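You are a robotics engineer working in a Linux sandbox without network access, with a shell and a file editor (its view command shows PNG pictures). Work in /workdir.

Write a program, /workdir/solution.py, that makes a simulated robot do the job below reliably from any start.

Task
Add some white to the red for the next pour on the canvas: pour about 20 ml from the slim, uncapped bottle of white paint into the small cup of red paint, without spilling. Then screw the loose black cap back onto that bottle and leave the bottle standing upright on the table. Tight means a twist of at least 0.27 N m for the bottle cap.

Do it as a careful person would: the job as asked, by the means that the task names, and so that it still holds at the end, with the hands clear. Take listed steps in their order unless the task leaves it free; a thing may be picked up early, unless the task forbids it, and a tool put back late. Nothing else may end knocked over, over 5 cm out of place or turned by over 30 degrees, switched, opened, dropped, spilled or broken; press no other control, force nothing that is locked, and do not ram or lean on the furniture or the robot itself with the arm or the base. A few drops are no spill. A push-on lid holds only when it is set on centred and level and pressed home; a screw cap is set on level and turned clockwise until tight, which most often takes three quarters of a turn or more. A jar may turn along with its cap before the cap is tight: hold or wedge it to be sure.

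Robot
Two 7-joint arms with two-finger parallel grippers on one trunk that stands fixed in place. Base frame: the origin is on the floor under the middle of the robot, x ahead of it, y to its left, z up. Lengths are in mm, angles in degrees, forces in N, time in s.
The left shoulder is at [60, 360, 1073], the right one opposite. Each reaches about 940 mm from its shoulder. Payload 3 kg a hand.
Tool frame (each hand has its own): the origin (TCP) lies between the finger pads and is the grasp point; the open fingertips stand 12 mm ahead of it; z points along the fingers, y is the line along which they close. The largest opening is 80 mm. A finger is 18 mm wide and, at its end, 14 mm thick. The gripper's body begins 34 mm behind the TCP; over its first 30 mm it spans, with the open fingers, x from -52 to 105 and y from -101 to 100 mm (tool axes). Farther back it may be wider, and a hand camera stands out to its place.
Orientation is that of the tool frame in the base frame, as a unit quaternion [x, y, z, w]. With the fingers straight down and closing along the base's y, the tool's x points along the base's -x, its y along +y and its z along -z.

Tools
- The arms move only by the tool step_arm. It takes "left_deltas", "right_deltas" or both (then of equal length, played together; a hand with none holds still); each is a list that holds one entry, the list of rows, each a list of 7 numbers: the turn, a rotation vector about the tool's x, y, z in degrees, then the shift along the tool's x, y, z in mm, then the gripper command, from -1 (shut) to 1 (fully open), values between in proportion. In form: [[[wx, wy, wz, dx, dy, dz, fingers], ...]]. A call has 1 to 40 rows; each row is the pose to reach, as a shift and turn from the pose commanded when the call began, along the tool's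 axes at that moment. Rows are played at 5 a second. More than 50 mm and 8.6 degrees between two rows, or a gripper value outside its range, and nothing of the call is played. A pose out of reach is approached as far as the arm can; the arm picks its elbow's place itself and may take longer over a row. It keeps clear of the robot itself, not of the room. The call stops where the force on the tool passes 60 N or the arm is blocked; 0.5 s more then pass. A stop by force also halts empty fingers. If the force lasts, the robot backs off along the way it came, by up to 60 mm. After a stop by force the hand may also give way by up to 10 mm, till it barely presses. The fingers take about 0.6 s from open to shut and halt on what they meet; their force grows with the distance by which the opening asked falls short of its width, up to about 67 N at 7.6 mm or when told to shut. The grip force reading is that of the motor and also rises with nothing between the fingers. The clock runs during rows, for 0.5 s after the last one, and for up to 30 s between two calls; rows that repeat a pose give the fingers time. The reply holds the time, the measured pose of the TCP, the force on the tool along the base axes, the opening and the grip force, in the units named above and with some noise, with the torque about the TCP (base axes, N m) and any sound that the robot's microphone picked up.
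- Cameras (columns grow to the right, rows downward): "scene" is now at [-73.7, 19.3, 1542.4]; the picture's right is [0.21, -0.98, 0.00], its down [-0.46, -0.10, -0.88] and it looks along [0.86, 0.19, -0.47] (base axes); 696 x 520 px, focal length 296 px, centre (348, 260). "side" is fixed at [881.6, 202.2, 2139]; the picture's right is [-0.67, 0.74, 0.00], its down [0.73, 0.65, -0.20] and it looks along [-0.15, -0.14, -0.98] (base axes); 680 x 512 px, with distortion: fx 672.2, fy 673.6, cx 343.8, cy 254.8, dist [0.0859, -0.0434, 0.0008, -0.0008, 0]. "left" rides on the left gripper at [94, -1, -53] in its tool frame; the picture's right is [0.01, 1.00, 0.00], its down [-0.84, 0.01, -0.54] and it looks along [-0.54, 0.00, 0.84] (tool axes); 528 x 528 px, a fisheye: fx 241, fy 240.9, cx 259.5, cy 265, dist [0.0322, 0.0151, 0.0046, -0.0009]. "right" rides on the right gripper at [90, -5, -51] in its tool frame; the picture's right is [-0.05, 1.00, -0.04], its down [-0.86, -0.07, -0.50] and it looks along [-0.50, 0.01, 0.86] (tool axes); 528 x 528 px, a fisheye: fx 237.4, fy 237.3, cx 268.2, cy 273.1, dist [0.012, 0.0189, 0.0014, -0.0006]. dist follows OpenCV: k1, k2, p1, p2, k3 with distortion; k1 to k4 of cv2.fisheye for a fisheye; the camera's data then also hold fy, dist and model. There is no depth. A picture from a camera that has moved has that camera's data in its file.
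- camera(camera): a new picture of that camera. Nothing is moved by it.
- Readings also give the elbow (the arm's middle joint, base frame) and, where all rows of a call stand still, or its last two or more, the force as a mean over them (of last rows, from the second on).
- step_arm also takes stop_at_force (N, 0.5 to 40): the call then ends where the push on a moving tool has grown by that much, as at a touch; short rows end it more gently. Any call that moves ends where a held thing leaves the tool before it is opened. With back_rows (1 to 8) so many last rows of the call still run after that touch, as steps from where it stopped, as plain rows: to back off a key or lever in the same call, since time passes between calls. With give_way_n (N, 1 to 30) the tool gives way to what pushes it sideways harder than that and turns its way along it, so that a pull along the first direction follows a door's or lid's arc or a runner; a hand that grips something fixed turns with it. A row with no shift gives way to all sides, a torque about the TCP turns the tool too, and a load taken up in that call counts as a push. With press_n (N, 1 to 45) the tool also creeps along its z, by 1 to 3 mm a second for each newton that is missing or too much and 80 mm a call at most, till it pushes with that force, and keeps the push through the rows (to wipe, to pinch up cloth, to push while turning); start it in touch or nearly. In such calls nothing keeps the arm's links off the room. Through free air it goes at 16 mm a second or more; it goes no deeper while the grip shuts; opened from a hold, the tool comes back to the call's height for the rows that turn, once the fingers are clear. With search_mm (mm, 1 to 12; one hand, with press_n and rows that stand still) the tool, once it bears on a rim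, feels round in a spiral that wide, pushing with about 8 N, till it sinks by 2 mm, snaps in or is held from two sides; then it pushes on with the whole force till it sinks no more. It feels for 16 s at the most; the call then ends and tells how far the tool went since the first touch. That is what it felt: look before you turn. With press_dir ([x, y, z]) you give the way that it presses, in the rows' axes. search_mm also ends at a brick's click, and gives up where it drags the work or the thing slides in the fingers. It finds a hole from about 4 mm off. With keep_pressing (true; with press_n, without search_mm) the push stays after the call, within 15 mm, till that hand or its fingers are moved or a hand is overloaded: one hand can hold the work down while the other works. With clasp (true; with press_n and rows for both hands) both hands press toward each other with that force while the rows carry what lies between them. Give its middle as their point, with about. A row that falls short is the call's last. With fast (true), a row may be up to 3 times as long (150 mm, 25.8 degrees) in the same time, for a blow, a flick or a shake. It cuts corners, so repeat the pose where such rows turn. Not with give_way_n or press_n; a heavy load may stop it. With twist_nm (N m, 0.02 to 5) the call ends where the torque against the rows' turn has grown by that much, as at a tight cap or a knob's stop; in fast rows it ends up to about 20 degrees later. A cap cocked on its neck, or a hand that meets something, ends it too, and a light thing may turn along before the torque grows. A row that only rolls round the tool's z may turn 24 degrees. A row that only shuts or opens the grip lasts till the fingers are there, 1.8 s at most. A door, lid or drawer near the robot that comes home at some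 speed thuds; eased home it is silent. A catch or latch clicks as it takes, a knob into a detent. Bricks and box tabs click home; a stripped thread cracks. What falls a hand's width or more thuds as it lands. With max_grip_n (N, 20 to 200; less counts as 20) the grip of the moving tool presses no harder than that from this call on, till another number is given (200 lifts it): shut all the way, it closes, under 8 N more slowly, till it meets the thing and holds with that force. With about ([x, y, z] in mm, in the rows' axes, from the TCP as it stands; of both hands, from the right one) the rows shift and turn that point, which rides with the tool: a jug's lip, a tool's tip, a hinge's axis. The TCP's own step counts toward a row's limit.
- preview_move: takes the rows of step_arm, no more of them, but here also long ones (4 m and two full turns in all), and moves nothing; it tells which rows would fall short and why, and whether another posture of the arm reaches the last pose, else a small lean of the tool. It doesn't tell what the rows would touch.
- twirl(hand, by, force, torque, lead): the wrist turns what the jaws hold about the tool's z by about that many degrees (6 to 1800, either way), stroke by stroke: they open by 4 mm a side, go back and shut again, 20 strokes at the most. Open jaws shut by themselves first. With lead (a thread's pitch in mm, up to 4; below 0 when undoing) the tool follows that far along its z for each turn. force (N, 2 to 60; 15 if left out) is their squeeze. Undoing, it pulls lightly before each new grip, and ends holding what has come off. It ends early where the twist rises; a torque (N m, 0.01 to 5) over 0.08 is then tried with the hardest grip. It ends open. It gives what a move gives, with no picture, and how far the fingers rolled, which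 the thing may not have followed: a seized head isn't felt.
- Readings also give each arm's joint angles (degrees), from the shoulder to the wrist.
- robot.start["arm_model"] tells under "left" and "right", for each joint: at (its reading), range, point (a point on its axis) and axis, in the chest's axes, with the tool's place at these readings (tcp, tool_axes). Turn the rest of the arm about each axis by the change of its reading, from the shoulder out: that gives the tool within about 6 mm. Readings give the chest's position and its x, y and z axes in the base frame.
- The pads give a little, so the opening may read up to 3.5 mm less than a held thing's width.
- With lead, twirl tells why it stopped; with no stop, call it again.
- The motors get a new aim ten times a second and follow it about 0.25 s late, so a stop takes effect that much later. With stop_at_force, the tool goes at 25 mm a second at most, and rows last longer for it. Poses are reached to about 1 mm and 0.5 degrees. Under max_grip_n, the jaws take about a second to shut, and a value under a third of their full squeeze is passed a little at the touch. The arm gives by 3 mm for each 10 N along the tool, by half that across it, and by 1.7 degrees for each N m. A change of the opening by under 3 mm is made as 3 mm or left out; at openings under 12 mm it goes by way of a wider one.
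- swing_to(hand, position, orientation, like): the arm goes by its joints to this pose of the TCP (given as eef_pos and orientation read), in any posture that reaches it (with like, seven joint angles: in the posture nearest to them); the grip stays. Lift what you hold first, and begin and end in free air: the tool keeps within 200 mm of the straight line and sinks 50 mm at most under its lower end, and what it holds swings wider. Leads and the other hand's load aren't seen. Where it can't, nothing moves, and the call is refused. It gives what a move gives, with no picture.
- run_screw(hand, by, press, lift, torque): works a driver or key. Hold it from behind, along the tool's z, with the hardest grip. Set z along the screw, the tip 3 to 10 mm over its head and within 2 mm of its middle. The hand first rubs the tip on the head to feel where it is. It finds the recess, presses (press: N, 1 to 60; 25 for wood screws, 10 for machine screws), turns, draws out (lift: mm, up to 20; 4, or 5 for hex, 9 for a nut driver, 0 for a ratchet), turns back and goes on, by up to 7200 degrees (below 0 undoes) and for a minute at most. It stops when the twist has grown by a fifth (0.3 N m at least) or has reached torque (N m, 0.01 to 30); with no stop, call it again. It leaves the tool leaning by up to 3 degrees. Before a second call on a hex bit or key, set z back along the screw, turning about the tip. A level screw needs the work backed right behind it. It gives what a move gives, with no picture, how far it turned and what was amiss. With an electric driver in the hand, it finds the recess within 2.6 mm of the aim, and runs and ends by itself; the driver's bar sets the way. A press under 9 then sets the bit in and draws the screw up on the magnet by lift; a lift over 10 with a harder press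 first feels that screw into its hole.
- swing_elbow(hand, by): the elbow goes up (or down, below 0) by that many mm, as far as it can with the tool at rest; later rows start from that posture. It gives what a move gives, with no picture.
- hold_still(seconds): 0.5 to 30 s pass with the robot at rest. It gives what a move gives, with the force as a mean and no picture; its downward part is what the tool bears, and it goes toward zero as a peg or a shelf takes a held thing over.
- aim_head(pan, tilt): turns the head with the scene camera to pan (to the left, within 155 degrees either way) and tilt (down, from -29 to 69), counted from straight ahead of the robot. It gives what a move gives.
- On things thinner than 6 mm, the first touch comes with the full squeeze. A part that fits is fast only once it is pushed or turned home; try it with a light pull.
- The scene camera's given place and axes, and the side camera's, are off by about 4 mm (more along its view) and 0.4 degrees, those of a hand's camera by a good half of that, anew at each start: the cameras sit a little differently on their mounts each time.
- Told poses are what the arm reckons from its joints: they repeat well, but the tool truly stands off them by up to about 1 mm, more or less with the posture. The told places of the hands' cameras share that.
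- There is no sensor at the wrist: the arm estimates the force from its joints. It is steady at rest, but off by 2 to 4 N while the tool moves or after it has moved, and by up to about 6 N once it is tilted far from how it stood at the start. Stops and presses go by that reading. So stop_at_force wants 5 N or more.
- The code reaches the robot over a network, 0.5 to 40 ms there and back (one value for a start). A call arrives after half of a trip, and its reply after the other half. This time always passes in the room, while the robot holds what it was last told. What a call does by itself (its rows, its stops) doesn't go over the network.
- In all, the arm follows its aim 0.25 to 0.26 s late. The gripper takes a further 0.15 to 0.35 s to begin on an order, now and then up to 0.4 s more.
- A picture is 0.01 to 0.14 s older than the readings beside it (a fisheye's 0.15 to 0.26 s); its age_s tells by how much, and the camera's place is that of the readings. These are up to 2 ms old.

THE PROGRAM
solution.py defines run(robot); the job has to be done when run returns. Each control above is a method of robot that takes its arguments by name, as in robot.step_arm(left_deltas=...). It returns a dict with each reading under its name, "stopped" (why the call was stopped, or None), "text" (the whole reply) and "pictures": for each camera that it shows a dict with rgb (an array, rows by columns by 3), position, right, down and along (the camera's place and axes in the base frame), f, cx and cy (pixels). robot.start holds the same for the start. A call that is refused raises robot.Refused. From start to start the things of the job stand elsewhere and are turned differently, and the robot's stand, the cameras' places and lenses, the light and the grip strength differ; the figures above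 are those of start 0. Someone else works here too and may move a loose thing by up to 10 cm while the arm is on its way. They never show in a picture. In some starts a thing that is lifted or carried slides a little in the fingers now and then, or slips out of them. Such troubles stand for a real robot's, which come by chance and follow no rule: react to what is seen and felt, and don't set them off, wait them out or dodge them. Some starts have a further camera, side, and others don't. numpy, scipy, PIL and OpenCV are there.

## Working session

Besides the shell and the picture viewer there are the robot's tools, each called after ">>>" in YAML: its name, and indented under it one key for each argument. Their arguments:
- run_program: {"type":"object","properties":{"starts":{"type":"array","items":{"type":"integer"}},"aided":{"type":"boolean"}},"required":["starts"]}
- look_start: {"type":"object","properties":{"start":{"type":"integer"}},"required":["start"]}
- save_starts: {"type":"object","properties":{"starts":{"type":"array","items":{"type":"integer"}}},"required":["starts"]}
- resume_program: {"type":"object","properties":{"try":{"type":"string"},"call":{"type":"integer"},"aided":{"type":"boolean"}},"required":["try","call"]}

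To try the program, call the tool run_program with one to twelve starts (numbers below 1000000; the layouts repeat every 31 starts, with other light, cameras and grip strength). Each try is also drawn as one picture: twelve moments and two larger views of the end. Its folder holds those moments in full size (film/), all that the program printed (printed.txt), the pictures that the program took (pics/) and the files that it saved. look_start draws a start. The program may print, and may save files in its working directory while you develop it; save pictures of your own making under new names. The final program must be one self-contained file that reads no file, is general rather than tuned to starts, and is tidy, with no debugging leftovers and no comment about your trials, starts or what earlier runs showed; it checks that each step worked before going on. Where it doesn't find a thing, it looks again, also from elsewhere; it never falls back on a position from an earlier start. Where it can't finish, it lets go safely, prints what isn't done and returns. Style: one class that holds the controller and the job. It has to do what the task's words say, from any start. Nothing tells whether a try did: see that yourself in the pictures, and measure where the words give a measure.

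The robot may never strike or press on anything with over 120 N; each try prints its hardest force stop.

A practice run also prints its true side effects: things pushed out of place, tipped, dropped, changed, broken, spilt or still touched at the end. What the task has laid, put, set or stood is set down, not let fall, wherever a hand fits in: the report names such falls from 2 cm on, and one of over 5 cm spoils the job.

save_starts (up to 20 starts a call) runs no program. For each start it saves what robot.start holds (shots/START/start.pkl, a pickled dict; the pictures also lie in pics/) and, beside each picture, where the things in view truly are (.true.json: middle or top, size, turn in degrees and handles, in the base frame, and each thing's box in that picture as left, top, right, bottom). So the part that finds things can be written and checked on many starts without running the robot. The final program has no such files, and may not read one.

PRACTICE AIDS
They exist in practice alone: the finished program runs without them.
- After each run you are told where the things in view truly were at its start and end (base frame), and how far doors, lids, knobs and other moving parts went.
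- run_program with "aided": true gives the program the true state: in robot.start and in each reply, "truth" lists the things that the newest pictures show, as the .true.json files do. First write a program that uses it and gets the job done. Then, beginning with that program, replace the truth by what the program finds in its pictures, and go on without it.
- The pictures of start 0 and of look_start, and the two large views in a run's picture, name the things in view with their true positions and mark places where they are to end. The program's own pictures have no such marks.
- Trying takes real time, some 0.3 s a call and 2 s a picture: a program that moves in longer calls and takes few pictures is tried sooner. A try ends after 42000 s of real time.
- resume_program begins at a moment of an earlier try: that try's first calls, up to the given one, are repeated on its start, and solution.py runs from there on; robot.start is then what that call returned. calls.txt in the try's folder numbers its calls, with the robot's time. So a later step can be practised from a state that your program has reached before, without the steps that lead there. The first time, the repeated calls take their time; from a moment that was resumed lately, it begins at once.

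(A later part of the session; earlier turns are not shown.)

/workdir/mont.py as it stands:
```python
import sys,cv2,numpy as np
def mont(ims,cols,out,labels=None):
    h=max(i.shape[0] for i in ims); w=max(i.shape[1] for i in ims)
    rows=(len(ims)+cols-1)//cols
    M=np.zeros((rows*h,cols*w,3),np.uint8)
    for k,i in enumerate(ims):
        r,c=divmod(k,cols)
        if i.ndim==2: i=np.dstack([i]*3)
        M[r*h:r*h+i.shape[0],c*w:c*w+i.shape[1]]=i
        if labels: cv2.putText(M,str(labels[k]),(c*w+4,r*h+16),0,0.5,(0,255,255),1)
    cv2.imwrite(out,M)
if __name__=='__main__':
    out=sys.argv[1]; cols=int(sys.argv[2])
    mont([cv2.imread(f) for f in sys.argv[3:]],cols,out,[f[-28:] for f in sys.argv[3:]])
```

```bash
cd /workdir && cat src/m_job.py && cat dv.py && cat lib.py && cat e6.py
```

```text
# ---------------------------------------------------------------- the job

class PaintJob:
    """The controller and the job. A step that can't be done raises RuntimeError."""

    def __init__(self, robot):
        self.robot = robot
        self.state = dict(robot.start)
        self.arms = {hand: make_arm(robot.start, hand) for hand in HANDS}
        self.aim = {hand: self.pose(hand) for hand in HANDS}
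        self.opening = {hand: 80.0 for hand in HANDS}
        self.camera_offsets = {}
        self.table = None  # the height of its top
        self.bottle = self.cup = self.cap = None  # the middles of their feet
        self.bottle_scale = self.cup_scale = 1.0
        self.clutter = []  # upright cylinders (x, y, top, radius)
        self.free_spots = None
        self.holder = None  # the hand that holds the bottle
        self.mouth = self.lean = None  # the held bottle's mouth in the tool frame, its turn about the tool's y
        self.wrist_side = None

    # ------------------------------------------------------------ moving

    def call(self, control, **arguments):
        reply = getattr(self.robot, control)(**arguments)
        self.state.update(reply)
        return reply

    def pose(self, hand):
        return (np.array(self.state[hand + "_eef_pos"]),
                Rotation.from_quat(self.state[hand + "_orientation"]).as_matrix())

    def joints(self, hand):
        return np.array(self.state[hand + "_joint angles"])

    def gap(self, hand):
        return self.state[hand + "_finger_gap"]

    def off_aim(self, hand, pose):
        """How far the hand stands from a pose, in mm and in degrees."""
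        place, tool = self.pose(hand)
        return np.linalg.norm(place - pose[0]), np.degrees(Rotation.from_matrix(tool.T @ pose[1]).magnitude())

    def play(self, hand, poses, **options):
        """Go through the poses, a row each. Returns why the motion stopped early, or None."""
        for first in range(0, len(poses), 40):
            chunk = poses[first:first + 40]
            origin, axes = self.aim[hand]
            rows = [[*np.degrees(Rotation.from_matrix(axes.T @ tool).as_rotvec()).tolist(),
                     *(axes.T @ (place - origin)).tolist(), float(self.opening[hand]) / 40 - 1]
                    for place, tool in chunk]
            stopped = self.call("step_arm", **{hand + "_deltas": [rows]}, **options)["stopped"]
            shift, angle = self.off_aim(hand, chunk[-1])
            self.aim[hand] = self.pose(hand) if stopped or shift > 2.5 or angle > 1.2 else chunk[-1]
            if stopped:
                return stopped
        return None

    def line(self, hand, place, tool, step, swing):
        origin, axes = self.aim[hand]
        twist = Rotation.from_matrix(axes.T @ (axes if tool is None else tool)).as_rotvec()
        count = int(max(np.linalg.norm(place - origin) / step, np.degrees(np.linalg.norm(twist)) / swing)) + 1
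        shares = np.convolve(np.ones(count), np.ones(min(count, 3))).cumsum()
        return [(origin + s * (place - origin), axes @ Rotation.from_rotvec(s * twist).as_matrix())
                for s in shares / shares[-1]]

    def follow(self, hand, poses):
        """Play poses that lead through free air."""
        stopped = self.play(hand, poses)
        shift, angle = self.off_aim(hand, poses[-1])
        if stopped or shift > 8 or angle > 3:
            raise RuntimeError(f"the {hand} hand didn't get where it was sent ({stopped or 'out of reach'})")

    def move(self, hand, place, tool=None, step=35.0, swing=6.0):
        self.follow(hand, self.line(hand, place, tool, step, swing))

    def shift(self, hand, by, step=35.0):
        self.move(hand, self.aim[hand][0] + by, step=step)

    def settle(self, hand, place, tool):
        """Go to a pose, and take out what the arm misses it by."""
        self.move(hand, place, tool, step=15)
        for _ in range(3):
            if self.off_aim(hand, (place, tool))[0] < 0.6:
                break
            self.play(hand, [(self.aim[hand][0] + 0.8 * (place - self.pose(hand)[0]), tool)])

    def touch_down(self, hand, depth):
        """Lower the hand till it meets something, by this much at most. Returns whether it did."""
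        place, tool = self.aim[hand]
        steps = np.linspace(0, depth, int(depth / 2) + 2)[1:]
        return self.play(hand, [(place - s * UP, tool) for s in steps], stop_at_force=6) is not None

    def swing(self, hand, place, tool, posture):
        reply = self.call("swing_to", hand=hand, position=place.tolist(), like=posture.tolist(),
                          orientation=Rotation.from_matrix(tool).as_quat().tolist())
        self.aim[hand] = self.pose(hand)
        if reply["stopped"] or self.off_aim(hand, (place, tool))[0] > 10:
            raise RuntimeError(f"the {hand} arm didn't get where it was swung ({reply['stopped']})")

    def fingers(self, hand, opening, **options):
        self.opening[hand] = min(opening, 80.0)
        self.play(hand, [self.aim[hand]] * 2, **options)

    def release(self, hand, opening):
        """Open by stages, so that nothing that clings to a pad is flung."""
        width = self.gap(hand)
        for stage in (width + 4, width + 7.5, width + 11, width + 16, opening):
            if stage <= opening:
                self.fingers(hand, stage)

    def hover(self, hand, place, yaw=0.0):
        """Bring the empty hand to a place high over the table, fingers down."""
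        arm, place, tool = self.arms[hand], np.array(place, float), down_tool(yaw)
        if self.aim[hand][1][2, 2] < -0.7:
            self.move(hand, place, tool, step=45, swing=8)
        else:
            posture, _ = arm_reach(arm, np.array([[0.0, 0, 0, 110, 0, 70, 0]]), place[None], tool[None])
            self.swing(hand, place, tool, posture[0])

    def park(self, hand):
        self.hover(hand, [500, 420 * self.arms[hand].mirror, 1130])

    # ------------------------------------------------------------ planning

    def posts(self, *names):
        """The named things and the clutter, as upright cylinders."""
        sizes = {"bottle": (BOTTLE_HEIGHT + 5, BOTTLE_RADIUS), "cup": (CUP_HEIGHT, CUP_RADIUS),
                 "cap": (CAP_HEIGHT, CAP_RADIUS)}
        return self.clutter + [(*getattr(self, name)[:2], self.table + sizes[name][0], sizes[name][1])
                               for name in names if getattr(self, name) is not None]

    def bearing(self, hand, place):
        return azimuth(place - self.arms[hand].points[0])

    def level_posture(self, hand, place, side):
        """A rough posture for level fingers; side tells which way the wrist is bent."""
        base = -self.arms[hand].mirror * self.bearing(hand, place)
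        return np.array([base + 10 * side, 45, 0, 100, -125 * side, 60, -25 * side])

    def down_posture(self, hand, place, yaw):
        mirror, bearing = self.arms[hand].mirror, self.bearing(hand, place)
        return np.array([-mirror * bearing, 35, 0, 80, 0, 65, mirror * (yaw - bearing)])

    def rate(self, hand, postures, paths, posts):
        """For each path of poses: its least slack in the joints, its least room, and its first posture."""
        arm, joints = self.arms[hand], np.array(postures, float)
        slack = room = np.full(len(paths), 999.0)
        first = None
        for poses in zip(*paths):
            joints, spare = arm_reach(arm, joints, np.array([p[0] for p in poses]), np.array([p[1] for p in poses]))
            first = joints if first is None else first
            balls = arm_balls(arm, joints)
            over_table = (balls[..., 2] - balls[..., 3]).min(1) - self.table
            slack = np.minimum(slack, spare)
            room = np.minimum(room, np.where(over_table < 0, over_table, room_left(balls, posts)))
        return slack, room, first

    @staticmethod
    def merit(slack, room):
        """Above zero for a path that can be taken; it rises with both margins till they are ample."""
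        return np.minimum(np.minimum(1.5 * (slack - 7), room - 3), 25)

    def plan_grasp(self, hand, side, height):
        """The best way for level fingers to come at the bottle."""
        bends = np.arange(14.0, 92.0, 4.0)
        yaws = self.bearing(hand, self.bottle) + self.arms[hand].mirror * side * bends
        grip = self.bottle + height * UP
        paths = [[(grip - back * heading(yaw) + lift * UP, level_tool(yaw)) for back, lift in
                  [(STAND_OFF, 150), (STAND_OFF, 0), (60, 0), (30, 0), (0, 0), (0, 80)]] for yaw in yaws]
        slack, room, first = self.rate(hand, [self.level_posture(hand, grip, side)] * len(paths), paths,
                                       self.posts("cup", "cap"))
        merit = self.merit(slack, room)
        best = np.argmax(merit - 0.05 * np.abs(bends - 36))
        return SimpleNamespace(merit=merit[best], yaw=yaws[best], posture=first[best])

    def pour_pose(self, plan, tilt, mouth, lean):
        """The tool's pose with the bottle tipped by tilt and its lip over the cup."""
        ahead = heading(plan.way)
        upright = level_tool(plan.yaw) @ turn([0, 1, 0], -lean)
        tool = turn(np.cross(UP, ahead), tilt) @ upright
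        lip = mouth + upright.T @ ahead * NECK_RADIUS
        over_rim = np.interp(tilt, [0, 45, 70, 85, 100], [190, 108, 58, 38, 33]) + plan.lift
        short = np.interp(tilt, [0, LOOK_TILT], [80, 6])
        return self.cup + (CUP_HEIGHT * self.cup_scale + over_rim) * UP - short * ahead - tool @ lip, tool

    def plan_pour(self, hand, side):
        """The best way to tip the bottle so that the hand's own camera looks into the cup."""
        mirror, bearing = self.arms[hand].mirror, self.bearing(hand, self.cup)
        plans = [SimpleNamespace(yaw=bearing + mirror * side * bend, way=bearing + mirror * (side * bend - slant),
                                 lift=max(0, slant - 70), cost=0.05 * abs(bend - 38) + 0.4 * (slant - 50))
                 for bend in range(18, 64, 5) for slant in (50, 56, 62, 70, 80)]
        mouth = np.array([BOTTLE_HEIGHT - GRIP_HEIGHT, 0, 0])
        paths = [[self.pour_pose(plan, tilt, mouth, 0) for tilt in range(0, 113, 14)] for plan in plans]
        slack, room, _ = self.rate(hand, [self.level_posture(hand, self.cup, side)] * len(paths), paths,
                                   self.posts("cup"))
        for plan, merit in zip(plans, self.merit(slack, room + 10)):
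            plan.merit = merit
        return max(plans, key=lambda plan: (plan.merit > 0, plan.merit - plan.cost))

    def plan_stand(self, hand, side):
        """The best free spot at which the left hand can hold the bottle while the right one caps it."""
        spots = self.free_spots[(apart(self.free_spots, self.cup) > 95) & (apart(self.free_spots, self.cap) > 90)]
        if not len(spots):
            raise RuntimeError("there is no free spot on the table to stand the bottle on")
        over = [[(spot + lift * UP, down_tool(0)) for lift in (200, 155)] for spot in spots]
        slack, _, _ = self.rate("right", [self.down_posture("right", spot, 0) for spot in spots], over, [])
        worth = np.minimum(self.merit(slack, 999), 0.3 * (apart(spots, self.cap) - 110))
        plans = [SimpleNamespace(spot=spots[i], merit=worth[i], bend=bend,
                                 yaw=self.bearing(hand, spots[i]) + self.arms[hand].mirror * side * bend)
                 for i in np.argsort(apart(spots, [730, -20, 0]) / 100 - worth)[:60] for bend in (25, 38, 52)]
        paths = [[(plan.spot + (GRIP_HEIGHT + lift) * UP - back * heading(plan.yaw), level_tool(plan.yaw))
                  for back, lift in [(0, 80), (0, 0), (45, 0), (STAND_OFF, 0)]] for plan in plans]
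        slack, room, _ = self.rate(hand, [self.level_posture(hand, plan.spot, side) for plan in plans], paths,
                                   self.posts("cup", "cap"))
        for plan, merit in zip(plans, self.merit(slack, room - 10)):
            plan.merit = min(plan.merit, merit)
        return max(plans, key=lambda plan: plan.merit - 0.05 * abs(plan.bend - 38)
                   - apart(plan.spot, [730, -20, 0]) / 50)

    def plan_cap_grasp(self):
        """The best way for the right hand to come down on the cap; it leans only where it must to reach."""
        bearing = self.bearing("right", self.cap)
        options = [(bearing + yaw, 0) for yaw in range(-90, 181, 15)]
        options += [(bearing + yaw, lean) for yaw in (-30, 0, 30) for lean in (10, 18)]
        options += [(bearing + yaw, -lean) for yaw in (150, 175) for lean in (15, 25, 35)]
        posts = self.posts("bottle", "cup")
        if self.holder == "left":
            posts += [(x, y, z + r, r) for x, y, z, r in arm_balls(self.arms["left"], self.joints("left")[None])[0, :-2]]
        paths = [[(self.cap + lift * UP, down_tool(yaw, lean)) for lift in (120, 60, 16)] for yaw, lean in options]
        slack, room, _ = self.rate("right", [self.down_posture("right", self.cap, yaw) for yaw, _ in options],
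                                   paths, posts)
        merit = self.merit(slack, room + 5)
        cost = np.array([0.03 * abs(yaw - 60) + (18 + 0.3 * abs(lean) if lean else 0) for yaw, lean in options])
        best = np.argmax(np.where(merit > 0, merit - cost, merit - 100))
        return SimpleNamespace(merit=merit[best], yaw=options[best][0], lean=options[best][1])
import pickle,glob,os,json
for f in sorted(glob.glob('/workdir/src/*.py')): exec(compile(open(f).read(),f,'exec'))
from mont import mont
np.set_printoptions(precision=2,suppress=True,linewidth=200)
def in_tool(v,st,h):
    R=Rotation.from_quat(st[h+'_orientation']).as_matrix(); t=np.array(st[h+'_eef_pos'])
    w=SimpleNamespace(**vars(v)); w.place=R.T@(v.place-t); w.axes=v.axes@R; return w
def crop(v,P,half,size=360,pts=(),gamma=1):
    u=project(v,np.array(P,float)); k=size/(2*half)
    M=np.array([[k,0,size/2-k*u[0]],[0,k,size/2-k*u[1]]])
    im=cv2.warpAffine(v.rgb[:,:,::-1].astype(np.uint8),M,(size,size),flags=cv2.INTER_CUBIC)
    if gamma!=1: im=(255*(im/255.)**gamma).astype(np.uint8)
    for i,Q in enumerate(pts):
        for q in project(v,Q).reshape(-1,2):
            q=(q-u)*k+size/2
            if 0<=q[0]<size-1 and 0<=q[1]<size-1: im[int(round(q[1])),int(round(q[0]))]=[(0,255,0),(255,255,0),(0,255,255),(255,0,255)][i%4]
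    return im
def layouts():
    L={}
    for i in sorted(int(d) for d in os.listdir('shots')):
        T=L.setdefault(i%31,{})
        for f in glob.glob(f'shots/{i}/pics/*.true.json'):
            for t in json.load(open(f))['things']: T.setdefault(t['name'],t)
    return L
def foot(t): return np.array([*t['centre'][:2],t['foot_top_z'][0]+0.0])
import numpy as np, pickle, cv2, time
from scipy.spatial.transform import Rotation as Rot
np.set_printoptions(precision=1,suppress=True,linewidth=200)
def rot(axis,deg):
    a=np.asarray(axis,float); a=a/np.linalg.norm(a); t=np.radians(deg)
    K=np.array([[0,-a[2],a[1]],[a[2],0,-a[0]],[-a[1],a[0],0]])
    return np.eye(3)+np.sin(t)*K+(1-np.cos(t))*K@K
class Arm:
    def __init__(s,m,chest):
        s.at=np.array(m['at']); s.lim=np.array(m['range']); s.pt=np.array(m['point'])+chest
        s.ax=np.array(m['axis']); s.ax/=np.linalg.norm(s.ax,axis=1)[:,None]
        s.tcp=np.array(m['tcp'])+chest; s.R=np.array(m['tool_axes']).T
    def fk(s,q):
        R=np.eye(3); t=np.zeros(3); P=[];A=[]
        for i in range(7):
            P.append(R@s.pt[i]+t); A.append(R@s.ax[i])
            r=rot(s.ax[i],q[i]-s.at[i]); t=t+R@(s.pt[i]-r@s.pt[i]); R=R@r
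        return R@s.tcp+t,R@s.R,np.array(P),np.array(A)
    def ik(s,p,R,q0,margin=3,it=80):
        q=np.array(q0,float)
        for k in range(it):
            pp,RR,P,A=s.fk(q)
            e=np.r_[(p-pp)/300,Rot.from_matrix(R@RR.T).as_rotvec()]
            if np.abs(e).max()<1e-3: return q
            J=np.r_[np.cross(A,pp-P).T/300,A.T]
            d=np.degrees(J.T@np.linalg.solve(J@J.T+1e-3*np.eye(6),e))
            stuck=((q<=s.lim[:,0]+margin)&(d<0))|((q>=s.lim[:,1]-margin)&(d>0))
            if stuck.any():
                J[:,stuck]=0; d=np.degrees(J.T@np.linalg.solve(J@J.T+1e-3*np.eye(6),e))
            d*=min(1,20/np.abs(d).max())
            q=np.clip(q+d,s.lim[:,0]+margin,s.lim[:,1]-margin)
        return None
def side(yaw,pitch=0):
    z=np.array([np.cos(np.radians(yaw)),np.sin(np.radians(yaw)),0]); x=np.array([0,0,1.]); y=np.cross(z,x)
    return np.c_[x,y,z]@rot([0,1,0],-pitch)
def down(yaw=0):
    return rot([0,0,1],yaw)@np.diag([-1.,1,-1])
class Dev:
    def __init__(s,robot):
        s.r=robot; s.st=robot.start; s.grip={h:(1. if robot.start[h+'_finger_gap']>75 else -1.) for h in('left','right')}; s.n=0
        s.truth={}; s.upd(robot.start)
        if 'arm_model' in robot.start:
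            s.arm={h:Arm(robot.start['arm_model'][h],np.array(robot.start['chest position'])) for h in('left','right')}
    def upd(s,r):
        s.st={**s.st,**r}
        for t in r.get('truth',[]) or []:
            if isinstance(t,dict): s.truth[t['name']]=t
        return r
    def pose(s,h): return np.array(s.st[h+'_eef_pos']),Rot.from_quat(s.st[h+'_orientation']).as_matrix()
    def q(s,h): return np.array(s.st[h+'_joint angles'])
    def play(s,h,poses,**kw):
        for i in range(0,len(poses),40):
            p0,R0=s.pose(h)
            rows=[[*np.degrees(Rot.from_matrix(R0.T@R).as_rotvec()),*(R0.T@(p-p0)),s.grip[h]] for p,R in poses[i:i+40]]
            r=s.upd(s.r.step_arm(**{h+'_deltas':[[[float(x) for x in w] for w in rows]]},**kw))
            if r['stopped']: print('STOP',r['stopped']); break
        return r
    def move(s,h,p=None,R=None,v=30,w=6,**kw):
        p0,R0=s.pose(h); p=p0 if p is None else np.array(p,float); R=R0 if R is None else R
        rv=Rot.from_matrix(R0.T@R).as_rotvec()
        n=int(max(1,np.ceil(np.linalg.norm(p-p0)/v),np.ceil(np.degrees(np.linalg.norm(rv))/w)))
        r=s.play(h,[(p0+(p-p0)*k/n,R0@Rot.from_rotvec(rv*k/n).as_matrix()) for k in range(1,n+1)],**kw)
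        s.show(h,p); return r
    def show(s,h,p=None):
        print('t',s.st['time_s'],h,s.pose(h)[0],'err',None if p is None else s.pose(h)[0]-p,'q',s.q(h),'gap',s.st[h+'_finger_gap'],s.st[h+'_finger_force'],'F',s.st[h+'_force'],s.st[h+'_torque'])
    def fingers(s,h,g,**kw):
        s.grip[h]=g; p,R=s.pose(h); r=s.play(h,[(p,R)]*2,**kw); s.show(h); return r
    def pic(s,c,tag=''):
        r=s.upd(s.r.camera(camera=c)); p=dict(r['pictures'][c]); p['st']={k:v for k,v in s.st.items() if k not in('pictures',)}; p['truth']=dict(s.truth); p['cam']=c
        pickle.dump(p,open('d%03d_%s_%s.pkl'%(s.n,c,tag),'wb')); s.n+=1; return p
def run(robot):
    d=Dev(robot); T=d.truth
    def tr(tag): print(tag,[(T[n]['centre'],T[n]['yaw'],T[n]['tilt']) for n in('white paint bottle',) if n in T])
    for g in (55,58,62,68,80):
        d.fingers('left',g/40-1); d.pic('left'); tr('open')
```

```bash
cd /workdir && cat e5.py; echo ------; cat e4.py; echo -----; cat e3.py; ls runs runs/008_start22 runs/007_start22; cat mont.py pk.py; nproc; free -g
```

```text
def extra(r): return [l for l in r['text'].split('\n') if not l.startswith(('left_','right_','chest','head','time'))]
def run(robot):
    d=Dev(robot); T=d.truth
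    def tr(tag): print(tag,[(T[n]['centre'],T[n]['yaw'],T[n]['tilt']) for n in('white paint bottle','red paint cup','bottle cap') if n in T])
    d.upd(robot.aim_head(pan=5,tilt=40))
    d.move('right',[600,-230,1080],down(0),v=45); d.move('left',[600,270,1100],down(0),v=45)
    for c in('scene','left','right'): d.pic(c,'survey')
    tr('survey')
    z=T['red paint cup']['foot_top_z'][0]
    rad=lambda c:np.degrees(np.arctan2(c[1]-360,c[0]-60))
    d.move('right',[520,-380,1150],v=45)
    b=np.array(T['white paint bottle']['centre'])
    R=side(rad(b)+32); g=np.r_[b[:2],z+62]; pre=g-R[:,2]*90; up=pre+[0,0,150]
    q=d.arm['left'].ik(up,R,[30,45,0,100,-135,55,-10])
    r=d.upd(robot.swing_to(hand='left',position=list(up),orientation=list(Rot.from_matrix(R).as_quat()),like=list(q)))
    d.pic('left','up'); tr('up')
    b=np.array(T['white paint bottle']['centre']); g=np.r_[b[:2],z+62]; pre=g-R[:,2]*90
    d.move('left',pre,R); d.pic('left','pre'); tr('pre')
    d.move('left',g,R,v=15); d.fingers('left',-1); d.pic('left','held'); tr('held')
    d.move('left',g+[0,0,20],R,v=15)
    S=np.array([700,0,z+62.]); R=side(5)
    d.move('left',S+[0,0,20],R,v=25)
    r=d.move('left',S+[0,0,-4],R,v=5,stop_at_force=6); print(extra(r))
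    d.pic('left','set'); tr('set')
    k=np.array(T['bottle cap']['centre']); Rr=down(0)
    d.move('right',[k[0],k[1]-60,z+260],Rr,v=45); d.pic('right','far'); tr('far')
    k=np.array(T['bottle cap']['centre']); Rr=down(70)
    d.move('right',[k[0],k[1],z+100],Rr); d.pic('right','mid'); tr('mid')
    k=np.array(T['bottle cap']['centre']); d.grip['right']=.4
    d.move('right',[k[0],k[1],z+40],Rr); d.pic('right','near'); tr('near')
    r=d.move('right',[k[0],k[1],z+5],Rr,v=4,stop_at_force=6); print(extra(r))
    d.move('right',[k[0],k[1],z+16],Rr); d.fingers('right',-1,max_grip_n=30); d.pic('right','held')
    d.move('right',[k[0],k[1],z+200],Rr); d.pic('right','lifted'); tr('lifted')
    b=np.array(T['white paint bottle']['centre']); Rr=down(45)
    d.move('right',[b[0],b[1],z+200],Rr)
    d.move('right',[b[0],b[1],z+176],Rr); d.pic('right','over'); d.pic('left','over'); tr('over')
    p,_=d.pose('right')
    r=d.move('right',[b[0],b[1],z+150],Rr,v=2,stop_at_force=6); print(extra(r)); d.pic('left','touch'); d.pic('right','touch'); tr('touch')
    r=d.upd(robot.twirl(hand='right',by=720,force=20,torque=0.4,lead=3)); print(extra(r),r['stopped']); d.show('right'); d.pic('left','tw'); tr('tw')
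    d.fingers('right',.3); d.move('right',d.pose('right')[0]+[0,0,80])
    d.fingers('left',1); d.move('left',S-R[:,2]*90+[0,0,3]); d.pic('left','end'); tr('end')
------
def run(robot):
    d=Dev(robot)
    c=np.array([776,346.]); z=797
    rad=lambda c:np.degrees(np.arctan2(c[1]-360,c[0]-60))
    psi=rad(c)+40; R0=side(psi); az=psi-55; u=np.array([np.cos(np.radians(az)),np.sin(np.radians(az)),0]); ax=np.cross([0,0,1],u)
    lip=np.array([153-62,0,0])+R0.T@u*13
    def pose(t):
        R=rot(ax,t)@R0; h=np.interp(t,[0,45,70,85,100],[250,160,110,90,85]); back=np.interp(t,[0,60,100],[80,6,6])
        return np.r_[c,z+h]-u*back-R@lip,R
    d.move('left',*pose(60),v=20)
    Rr=side(75,5); pr=np.array([775,250,860.])
    d.move('right',pr,Rr)
    d.pic('left','60'); d.pic('right','60')
    t0=60
    for t in [80,94,96,98,100,102,104]:
        d.play('left',[pose(x) for x in np.linspace(t0,t,6)[1:]]); t0=t; d.show('left')
        for k in ([0,2,4,10] if t>95 else [3]):
            if k: d.upd(robot.hold_still(seconds=k))
            d.pic('left','%d_%d'%(t,k)); d.pic('right','%d_%d'%(t,k))
    d.play('left',[pose(t) for t in range(100,59,-4)])
    for k in [0,3,10]:
        if k: d.upd(robot.hold_still(seconds=k))
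        d.pic('left','end'); d.pic('right','end')
-----
def run(robot):
    d=Dev(robot)
    r=d.upd(robot.aim_head(pan=5,tilt=40))
    b=np.array(d.truth['white paint bottle']['centre']); c=np.array(d.truth['red paint cup']['centre'])[:2]; z=d.truth['red paint cup']['foot_top_z'][0]
    rad=lambda c:np.degrees(np.arctan2(c[1]-360,c[0]-60))
    R=side(rad(b)+35); g=np.r_[b[:2],z+62]; pre=g-R[:,2]*90
    up=pre+[0,0,150]
    d.move('right',[500,-380,1150])
    q=d.arm['left'].ik(up,R,[30,45,0,100,-135,55,-10]); print(q)
    r=d.upd(robot.swing_to(hand='left',position=list(up),orientation=list(Rot.from_matrix(R).as_quat()),like=list(q)))
    d.move('left',pre,R)
    d.pic('left','pre')
    d.move('left',g,R,v=15)
    r=d.fingers('left',-1)
    d.pic('left','held')
    d.move('left',g+[0,0,100],R,v=15)
    psi=rad(c)+40; R0=side(psi); az=psi-65; u=np.array([np.cos(np.radians(az)),np.sin(np.radians(az)),0]); ax=np.cross([0,0,1],u)
    lip=np.array([153-62,0,0])+R0.T@u*13
    def pose(t):
        R=rot(ax,t)@R0; h=np.interp(t,[0,45,70,85,100],[250,160,110,90,85]); back=np.interp(t,[0,60,100],[80,12,12])
        return np.r_[c,z+h]-u*back-R@lip,R
    d.move('left',*pose(0),v=20)
    Rr=side(75,15); pr=np.array([740,170,890.])
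    q=d.arm['right'].ik(pr+[0,0,80],Rr,[30,60,0,70,110,40,-30]); print(q)
    d.upd(robot.swing_to(hand='right',position=[700,-100,1000],orientation=list(Rot.from_matrix(Rr).as_quat()),like=list(q))); d.show('right')
    d.play('left',[pose(t) for t in range(3,61,3)]); d.show('left')
    d.move('right',pr,Rr)
    t0=60
    for t in [70,78,82,84,86,88,90,92,94,96]:
        d.play('left',[pose(x) for x in np.linspace(t0,t,6)[1:]]); t0=t; d.show('left'); d.pic('left',str(t)); d.pic('right',str(t))
        r=d.upd(robot.hold_still(seconds=3)); print(t,r['left_mean force'],[l for l in r['text'].split('\n') if not l.startswith(('left','right','chest','head'))])
    d.play('left',[pose(t) for t in range(92,60,-4)]); d.pic('left','end'); d.pic('right','end'); print(d.truth)
runs:
004_start22
005_start22
006_start22
007_start22
008_start1
008_start22
008_start5
008_start9
009_start22
010_start22

runs/007_start22:
calls.txt
d000_left_60.pkl
d001_right_60.pkl
d002_left_80_3.pkl
d003_right_80_3.pkl
d004_left_94_3.pkl
d005_right_94_3.pkl
d006_left_96_0.pkl
d007_right_96_0.pkl
d008_left_96_2.pkl
d009_right_96_2.pkl
d010_left_96_4.pkl
d011_right_96_4.pkl
d012_left_96_10.pkl
d013_right_96_10.pkl
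d014_left_98_0.pkl
d015_right_98_0.pkl
d016_left_98_2.pkl
d017_right_98_2.pkl
d018_left_98_4.pkl
d019_right_98_4.pkl
d020_left_98_10.pkl
d021_right_98_10.pkl
d022_left_100_0.pkl
d023_right_100_0.pkl
d024_left_100_2.pkl
d025_right_100_2.pkl
d026_left_100_4.pkl
d027_right_100_4.pkl
d028_left_100_10.pkl
d029_right_100_10.pkl
d030_left_102_0.pkl
d031_right_102_0.pkl
d032_left_102_2.pkl
d033_right_102_2.pkl
d034_left_102_4.pkl
d035_right_102_4.pkl
d036_left_102_10.pkl
d037_right_102_10.pkl
d038_left_104_0.pkl
d039_right_104_0.pkl
d040_left_104_2.pkl
d041_right_104_2.pkl
d042_left_104_4.pkl
d043_right_104_4.pkl
d044_left_104_10.pkl
d045_right_104_10.pkl
d046_left_end.pkl
d047_right_end.pkl
d048_left_end.pkl
d049_right_end.pkl
d050_left_end.pkl
d051_right_end.pkl
film
film.png
pics
printed.txt
solution.py

runs/008_start22:
calls.txt
d000_scene_survey.pkl
d001_left_survey.pkl
d002_right_survey.pkl
d003_left_up.pkl
d004_left_pre.pkl
d005_left_held.pkl
d006_left_set.pkl
d007_right_far.pkl
d008_right_mid.pkl
d009_right_near.pkl
d010_right_held.pkl
d011_right_lifted.pkl
d012_right_over.pkl
d013_left_over.pkl
d014_left_touch.pkl
d015_right_touch.pkl
d016_left_tw.pkl
d017_left_end.pkl
film
film.png
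pics
printed.txt
solution.py
import sys,cv2,numpy as np
def mont(ims,cols,out,labels=None):
    h=max(i.shape[0] for i in ims); w=max(i.shape[1] for i in ims)
    rows=(len(ims)+cols-1)//cols
    M=np.zeros((rows*h,cols*w,3),np.uint8)
    for k,i in enumerate(ims):
        r,c=divmod(k,cols)
        if i.ndim==2: i=np.dstack([i]*3)
        M[r*h:r*h+i.shape[0],c*w:c*w+i.shape[1]]=i
        if labels: cv2.putText(M,str(labels[k]),(c*w+4,r*h+16),0,0.5,(0,255,255),1)
    cv2.imwrite(out,M)
if __name__=='__main__':
    out=sys.argv[1]; cols=int(sys.argv[2])
    mont([cv2.imread(f) for f in sys.argv[3:]],cols,out,[f[-28:] for f in sys.argv[3:]])
import sys,pickle,cv2,glob
from mont import mont
out=sys.argv[1]; cols=int(sys.argv[2]); sc=float(sys.argv[3])
ims=[cv2.resize(pickle.load(open(f,'rb'))['rgb'][:,:,::-1],None,fx=sc,fy=sc,interpolation=cv2.INTER_AREA if sc<1 else cv2.INTER_CUBIC) for f in sys.argv[4:]]
mont(ims,cols,out,[f.split('/')[-2].split('_')[1]+' '+f.split('/')[-1][:-4] for f in sys.argv[4:]])
2
               total        used        free      shared  buff/cache   available
Mem:               3           0           3           0           0           3
Swap:              0           0           0
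```

View /workdir/start0/pics/000_scene.png

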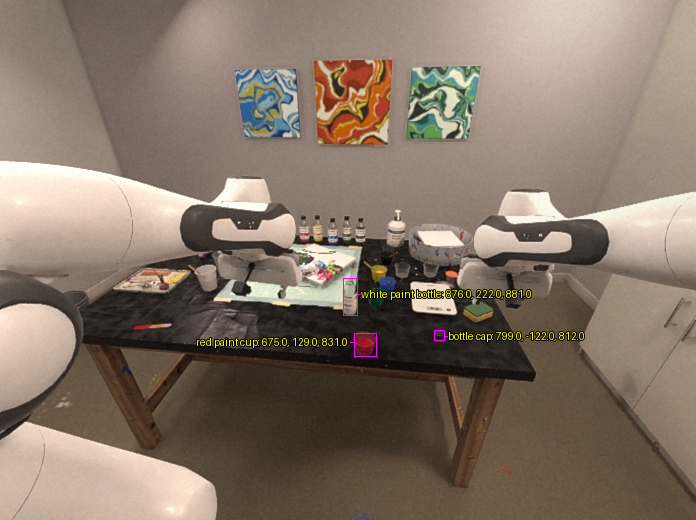

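```bash
cd /workdir && python3 pk.py v/a.png 3 1 runs/008_start22/d00[1-4]*.pkl runs/008_start22/d00[78]*.pkl
```

```text
(no output)
```

View /workdir/v/a.png

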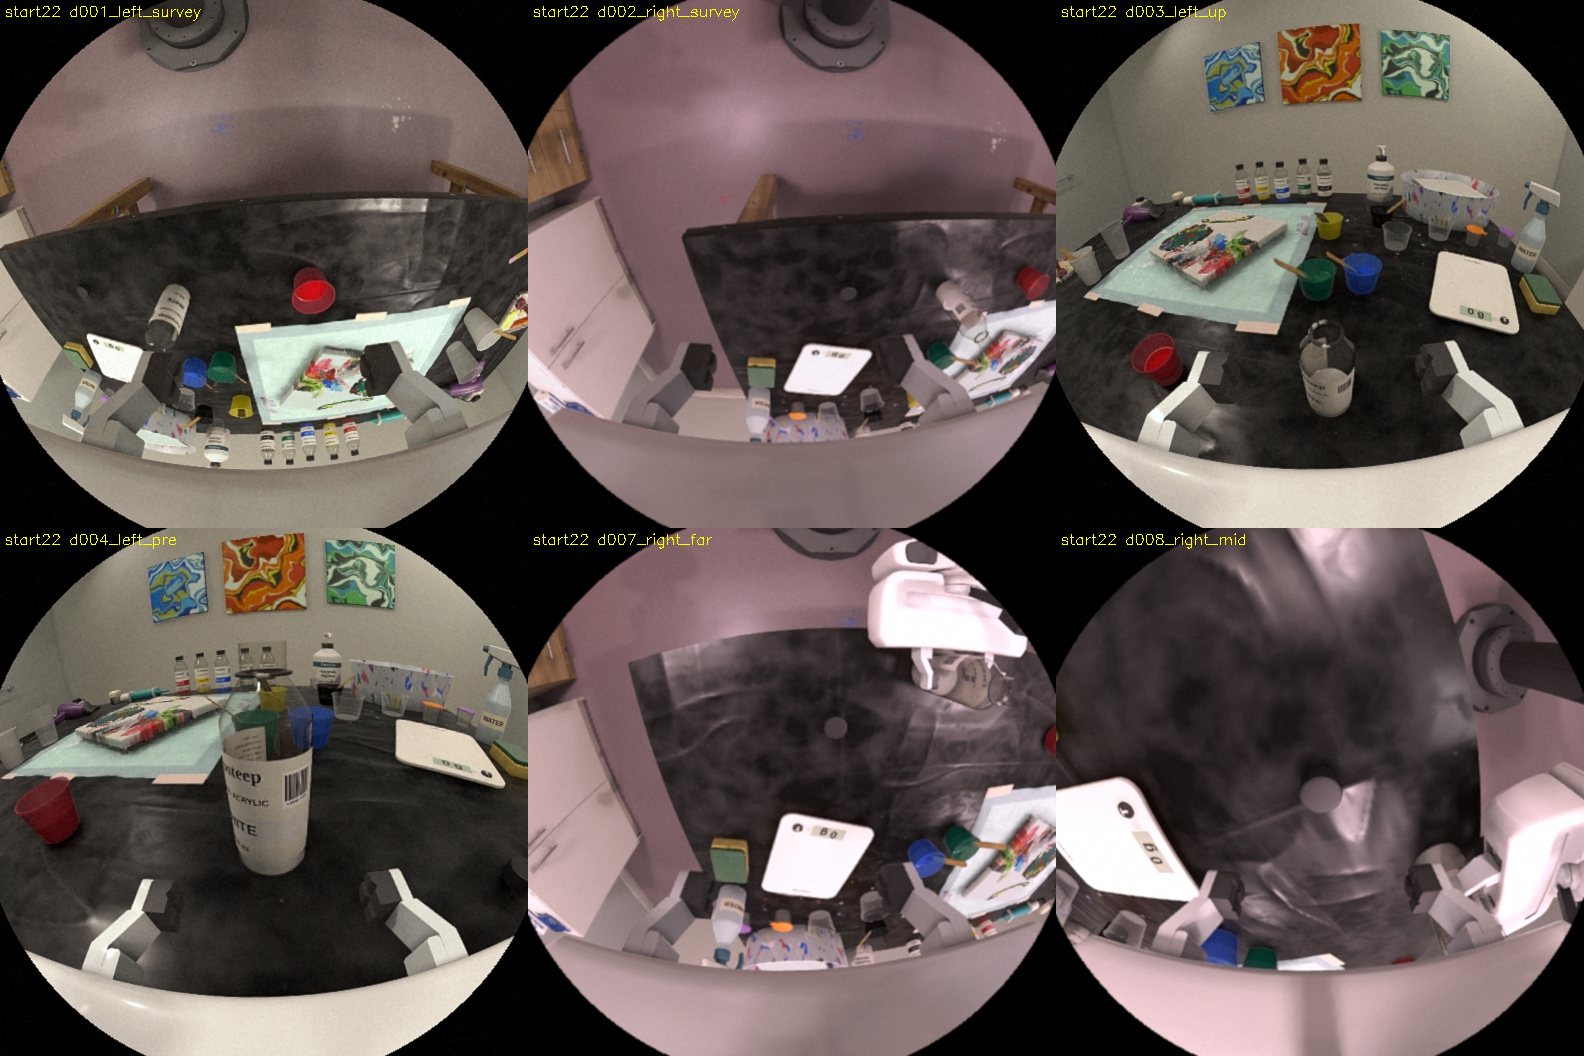

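```bash
cd /workdir && df -h . | tail -1; du -sh runs shots; ls runs/008_start22/pics | head -20; cat runs/008_start22/calls.txt | cut -c1-150 | head -50; cat runs/008_start22/pics/005_left.json; cat runs/008_start22/printed.txt | cut -c1-330 | tail -22
```

```text
/dev/vda        252G  2.0G   80G   3% /
266M	runs
274M	shots
000_left.json
000_left.png
000_right.json
000_right.png
000_scene.json
000_scene.png
000_side.json
000_side.png
004_scene.json
004_scene.png
005_left.json
005_left.png
006_right.json
006_right.png
010_left.json
010_left.png
012_left.json
012_left.png
016_left.json
016_left.png
1 1.1 s aim_head
2 2.0 s step_arm
3 3.2 s step_arm
4 3.2 s camera
5 3.2 s camera
6 3.2 s camera
7 4.7 s step_arm
8 8.4 s swing_to
9 8.4 s camera
10 9.9 s step_arm
11 9.9 s camera
12 11.9 s step_arm
13 13.7 s step_arm
14 13.7 s camera
15 14.6 s step_arm
16 16.5 s step_arm
17 18.3 s step_arm
18 18.3 s camera
19 21.3 s step_arm
20 21.3 s camera
21 25.1 s step_arm
22 25.1 s camera
23 26.5 s step_arm
24 26.5 s camera
25 28.8 s step_arm
26 29.5 s step_arm
27 32.0 s step_arm
28 32.0 s camera
29 33.9 s step_arm
30 33.9 s camera
31 35.6 s step_arm
32 36.3 s step_arm
33 36.4 s camera
34 36.4 s camera
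35 39.4 s step_arm
36 39.4 s camera
37 39.4 s camera
38 67.8 s twirl
39 67.8 s camera
40 68.9 s step_arm
41 70.0 s step_arm
42 71.3 s step_arm
43 72.5 s step_arm
44 72.5 s camera
{"position": [512.6, 272.6, 1148.8], "right": [0.0467, 0.9988, 0.017], "down": [0.8217, -0.0481, 0.5679], "along": [0.568, -0.0126, -0.823], "f": 241.6, "cx": 264.8, "cy": 267.9, "fy": 241.5, "dist": [0.022, 0.0168, 0.0007, -0.0004], "model": "fisheye", "age_s": 0.22}STOP stopped in row 9 (right hand): the force on the tool changed by as much as was asked; the commanded pose now lies on the row's line, as far along as the tool got
t 28.8 right [ 780.2 -131.   810. ] err [0.2 0.  8. ] q [  9.3  57.4  12.2  69.5 -12.2  54.2 -46.8] gap 55.9 0.0 F [0.1, -0.5, 0.6] [-0.16, -0.08, -0.08]
["right joints allow a turn about the tool's z of: [180.0, -170.0]", "stopped in row 9 (right hand): the force on the tool changed by as much as was asked; the commanded pose now lies on the row's line, as far along as the tool got"]
t 29.5 right [ 780.2 -131.1  813.3] err [ 0.2 -0.1  0.3] q [  9.6  57.1  11.9  69.4 -12.5  54.7 -46.5] gap 55.9 0.1 F [0.0, 0.1, -1.2] [-0.14, -0.1, -0.2]
t 32.0 right [ 780.2 -131.1  813.1] err None q [  9.6  57.1  11.9  69.4 -12.5  54.7 -46.5] gap 29.8 25.0 F [-0.2, 0.3, -1.3] [-0.15, -0.11, -0.2]
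t 33.9 right [ 779.3 -131.7  996.5] err [-0.7 -0.7 -0.5] q [  8.7  43.9  14.   65.4  -9.8  71.8 -48. ] gap 29.8 25.0 F [-0.1, 1.0, -1.5] [-0.22, 0.02, -0.22]
lifted [([698.0, 0.0, 874.0], -140.0, 0), ([776.0, 346.0, 824.0], 155.0, 0), ([779.0, -132.0, 989.0], -71.0, 1)]
t 35.6 right [697.7  -1.3 996.1] err [-0.3 -1.3 -0.9] q [ 20.7  37.8  12.2  75.2  -8.4  67.6 -12. ] gap 29.8 25.6 F [0.5, -1.2, -0.3] [0.04, 0.0, -0.06]
t 36.3 right [697.7   1.4 973.7] err [-0.3  1.4  0.7] q [ 20.9  39.5  12.   75.7  -8.3  65.8 -11. ] gap 29.8 25.3 F [0.8, -1.0, -0.1] [0.01, 0.13, 0.03]
over [([698.0, 0.0, 874.0], -140.0, 0), ([776.0, 346.0, 824.0], 155.0, 0), ([697.0, 1.0, 966.0], -96.0, 0)]
STOP stopped in row 12 (right hand): the force on the tool changed by as much as was asked; the commanded pose now lies on the row's line, as far along as the tool got
t 39.4 right [698.3   0.7 956.8] err [0.3 0.7 9.8] q [ 20.9  40.4  11.8  76.7  -8.6  63.9 -11. ] gap 29.8 25.6 F [-0.3, 0.1, 1.4] [-0.16, -0.08, -0.05]
["right joints allow a turn about the tool's z of: [140.0, -210.0]", "stopped in row 12 (right hand): the force on the tool changed by as much as was asked; the commanded pose now lies on the row's line, as far along as the tool got"]
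touch [([698.0, 0.0, 874.0], -140.0, 0), ([776.0, 346.0, 824.0], 155.0, 0), ([698.0, 0.0, 949.0], -96.0, 0)]
['fingers rolled: 259.0', 'strokes: 4', 'stopped: the twist at the wrist rose to the torque asked for'] the twist at the wrist rose to the torque asked for
t 67.8 right [698.4   0.4 954.6] err None q [27.5 40.   2.5 76.9 -1.4 63.5 41.7] gap 46.9 0.1 F [-0.2, 0.0, 0.1] [-0.24, -0.05, -0.19]
tw [([698.0, 0.0, 874.0], -140.0, 0), ([776.0, 346.0, 824.0], 155.0, 0), ([698.0, 0.0, 946.0], -5.0, 0)]
t 68.9 right [698.4   0.4 954.6] err None q [27.5 40.   2.5 76.9 -1.4 63.5 41.7] gap 51.9 0.0 F [0.0, 0.2, 0.3] [-0.26, -0.05, -0.18]
t 70.0 right [ 698.1   -0.1 1034.3] err [-0.3 -0.5 -0.3] q [27.5 36.6  2.7 70.7 -1.3 73.  41.6] gap 51.9 0.2 F [0.5, -1.4, -0.2] [0.06, 0.08, -0.17]
t 71.3 left [699.8  -0.3 859.1] err None q [  39.4   46.7   -0.8  102.8 -131.5   68.2  -22. ] gap 80.0 0.1 F [-0.4, -2.4, 2.4] [0.29, 0.35, 0.19]
t 72.5 left [611.   -7.3 862.5] err [0.7 0.5 0.5] q [  44.7   39.4    1.6  116.9 -126.8   76.   -19.5] gap 80.0 0.0 F [2.7, -3.1, 1.2] [0.09, 0.14, 0.17]
end [([696.0, -13.0, 874.0], -163.0, 0), ([776.0, 346.0, 824.0], 155.0, 0), ([696.0, -13.0, 946.0], -27.0, 0)]
```

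```bash
cd /workdir && python3 pk.py v/a.png 3 1 runs/008_start22/d00[56]*.pkl runs/008_start22/d009*.pkl runs/008_start22/d01[1236]*.pkl runs/007_start22/d000*.pkl runs/007_start22/d030*.pkl
```

```text
(no output)
```

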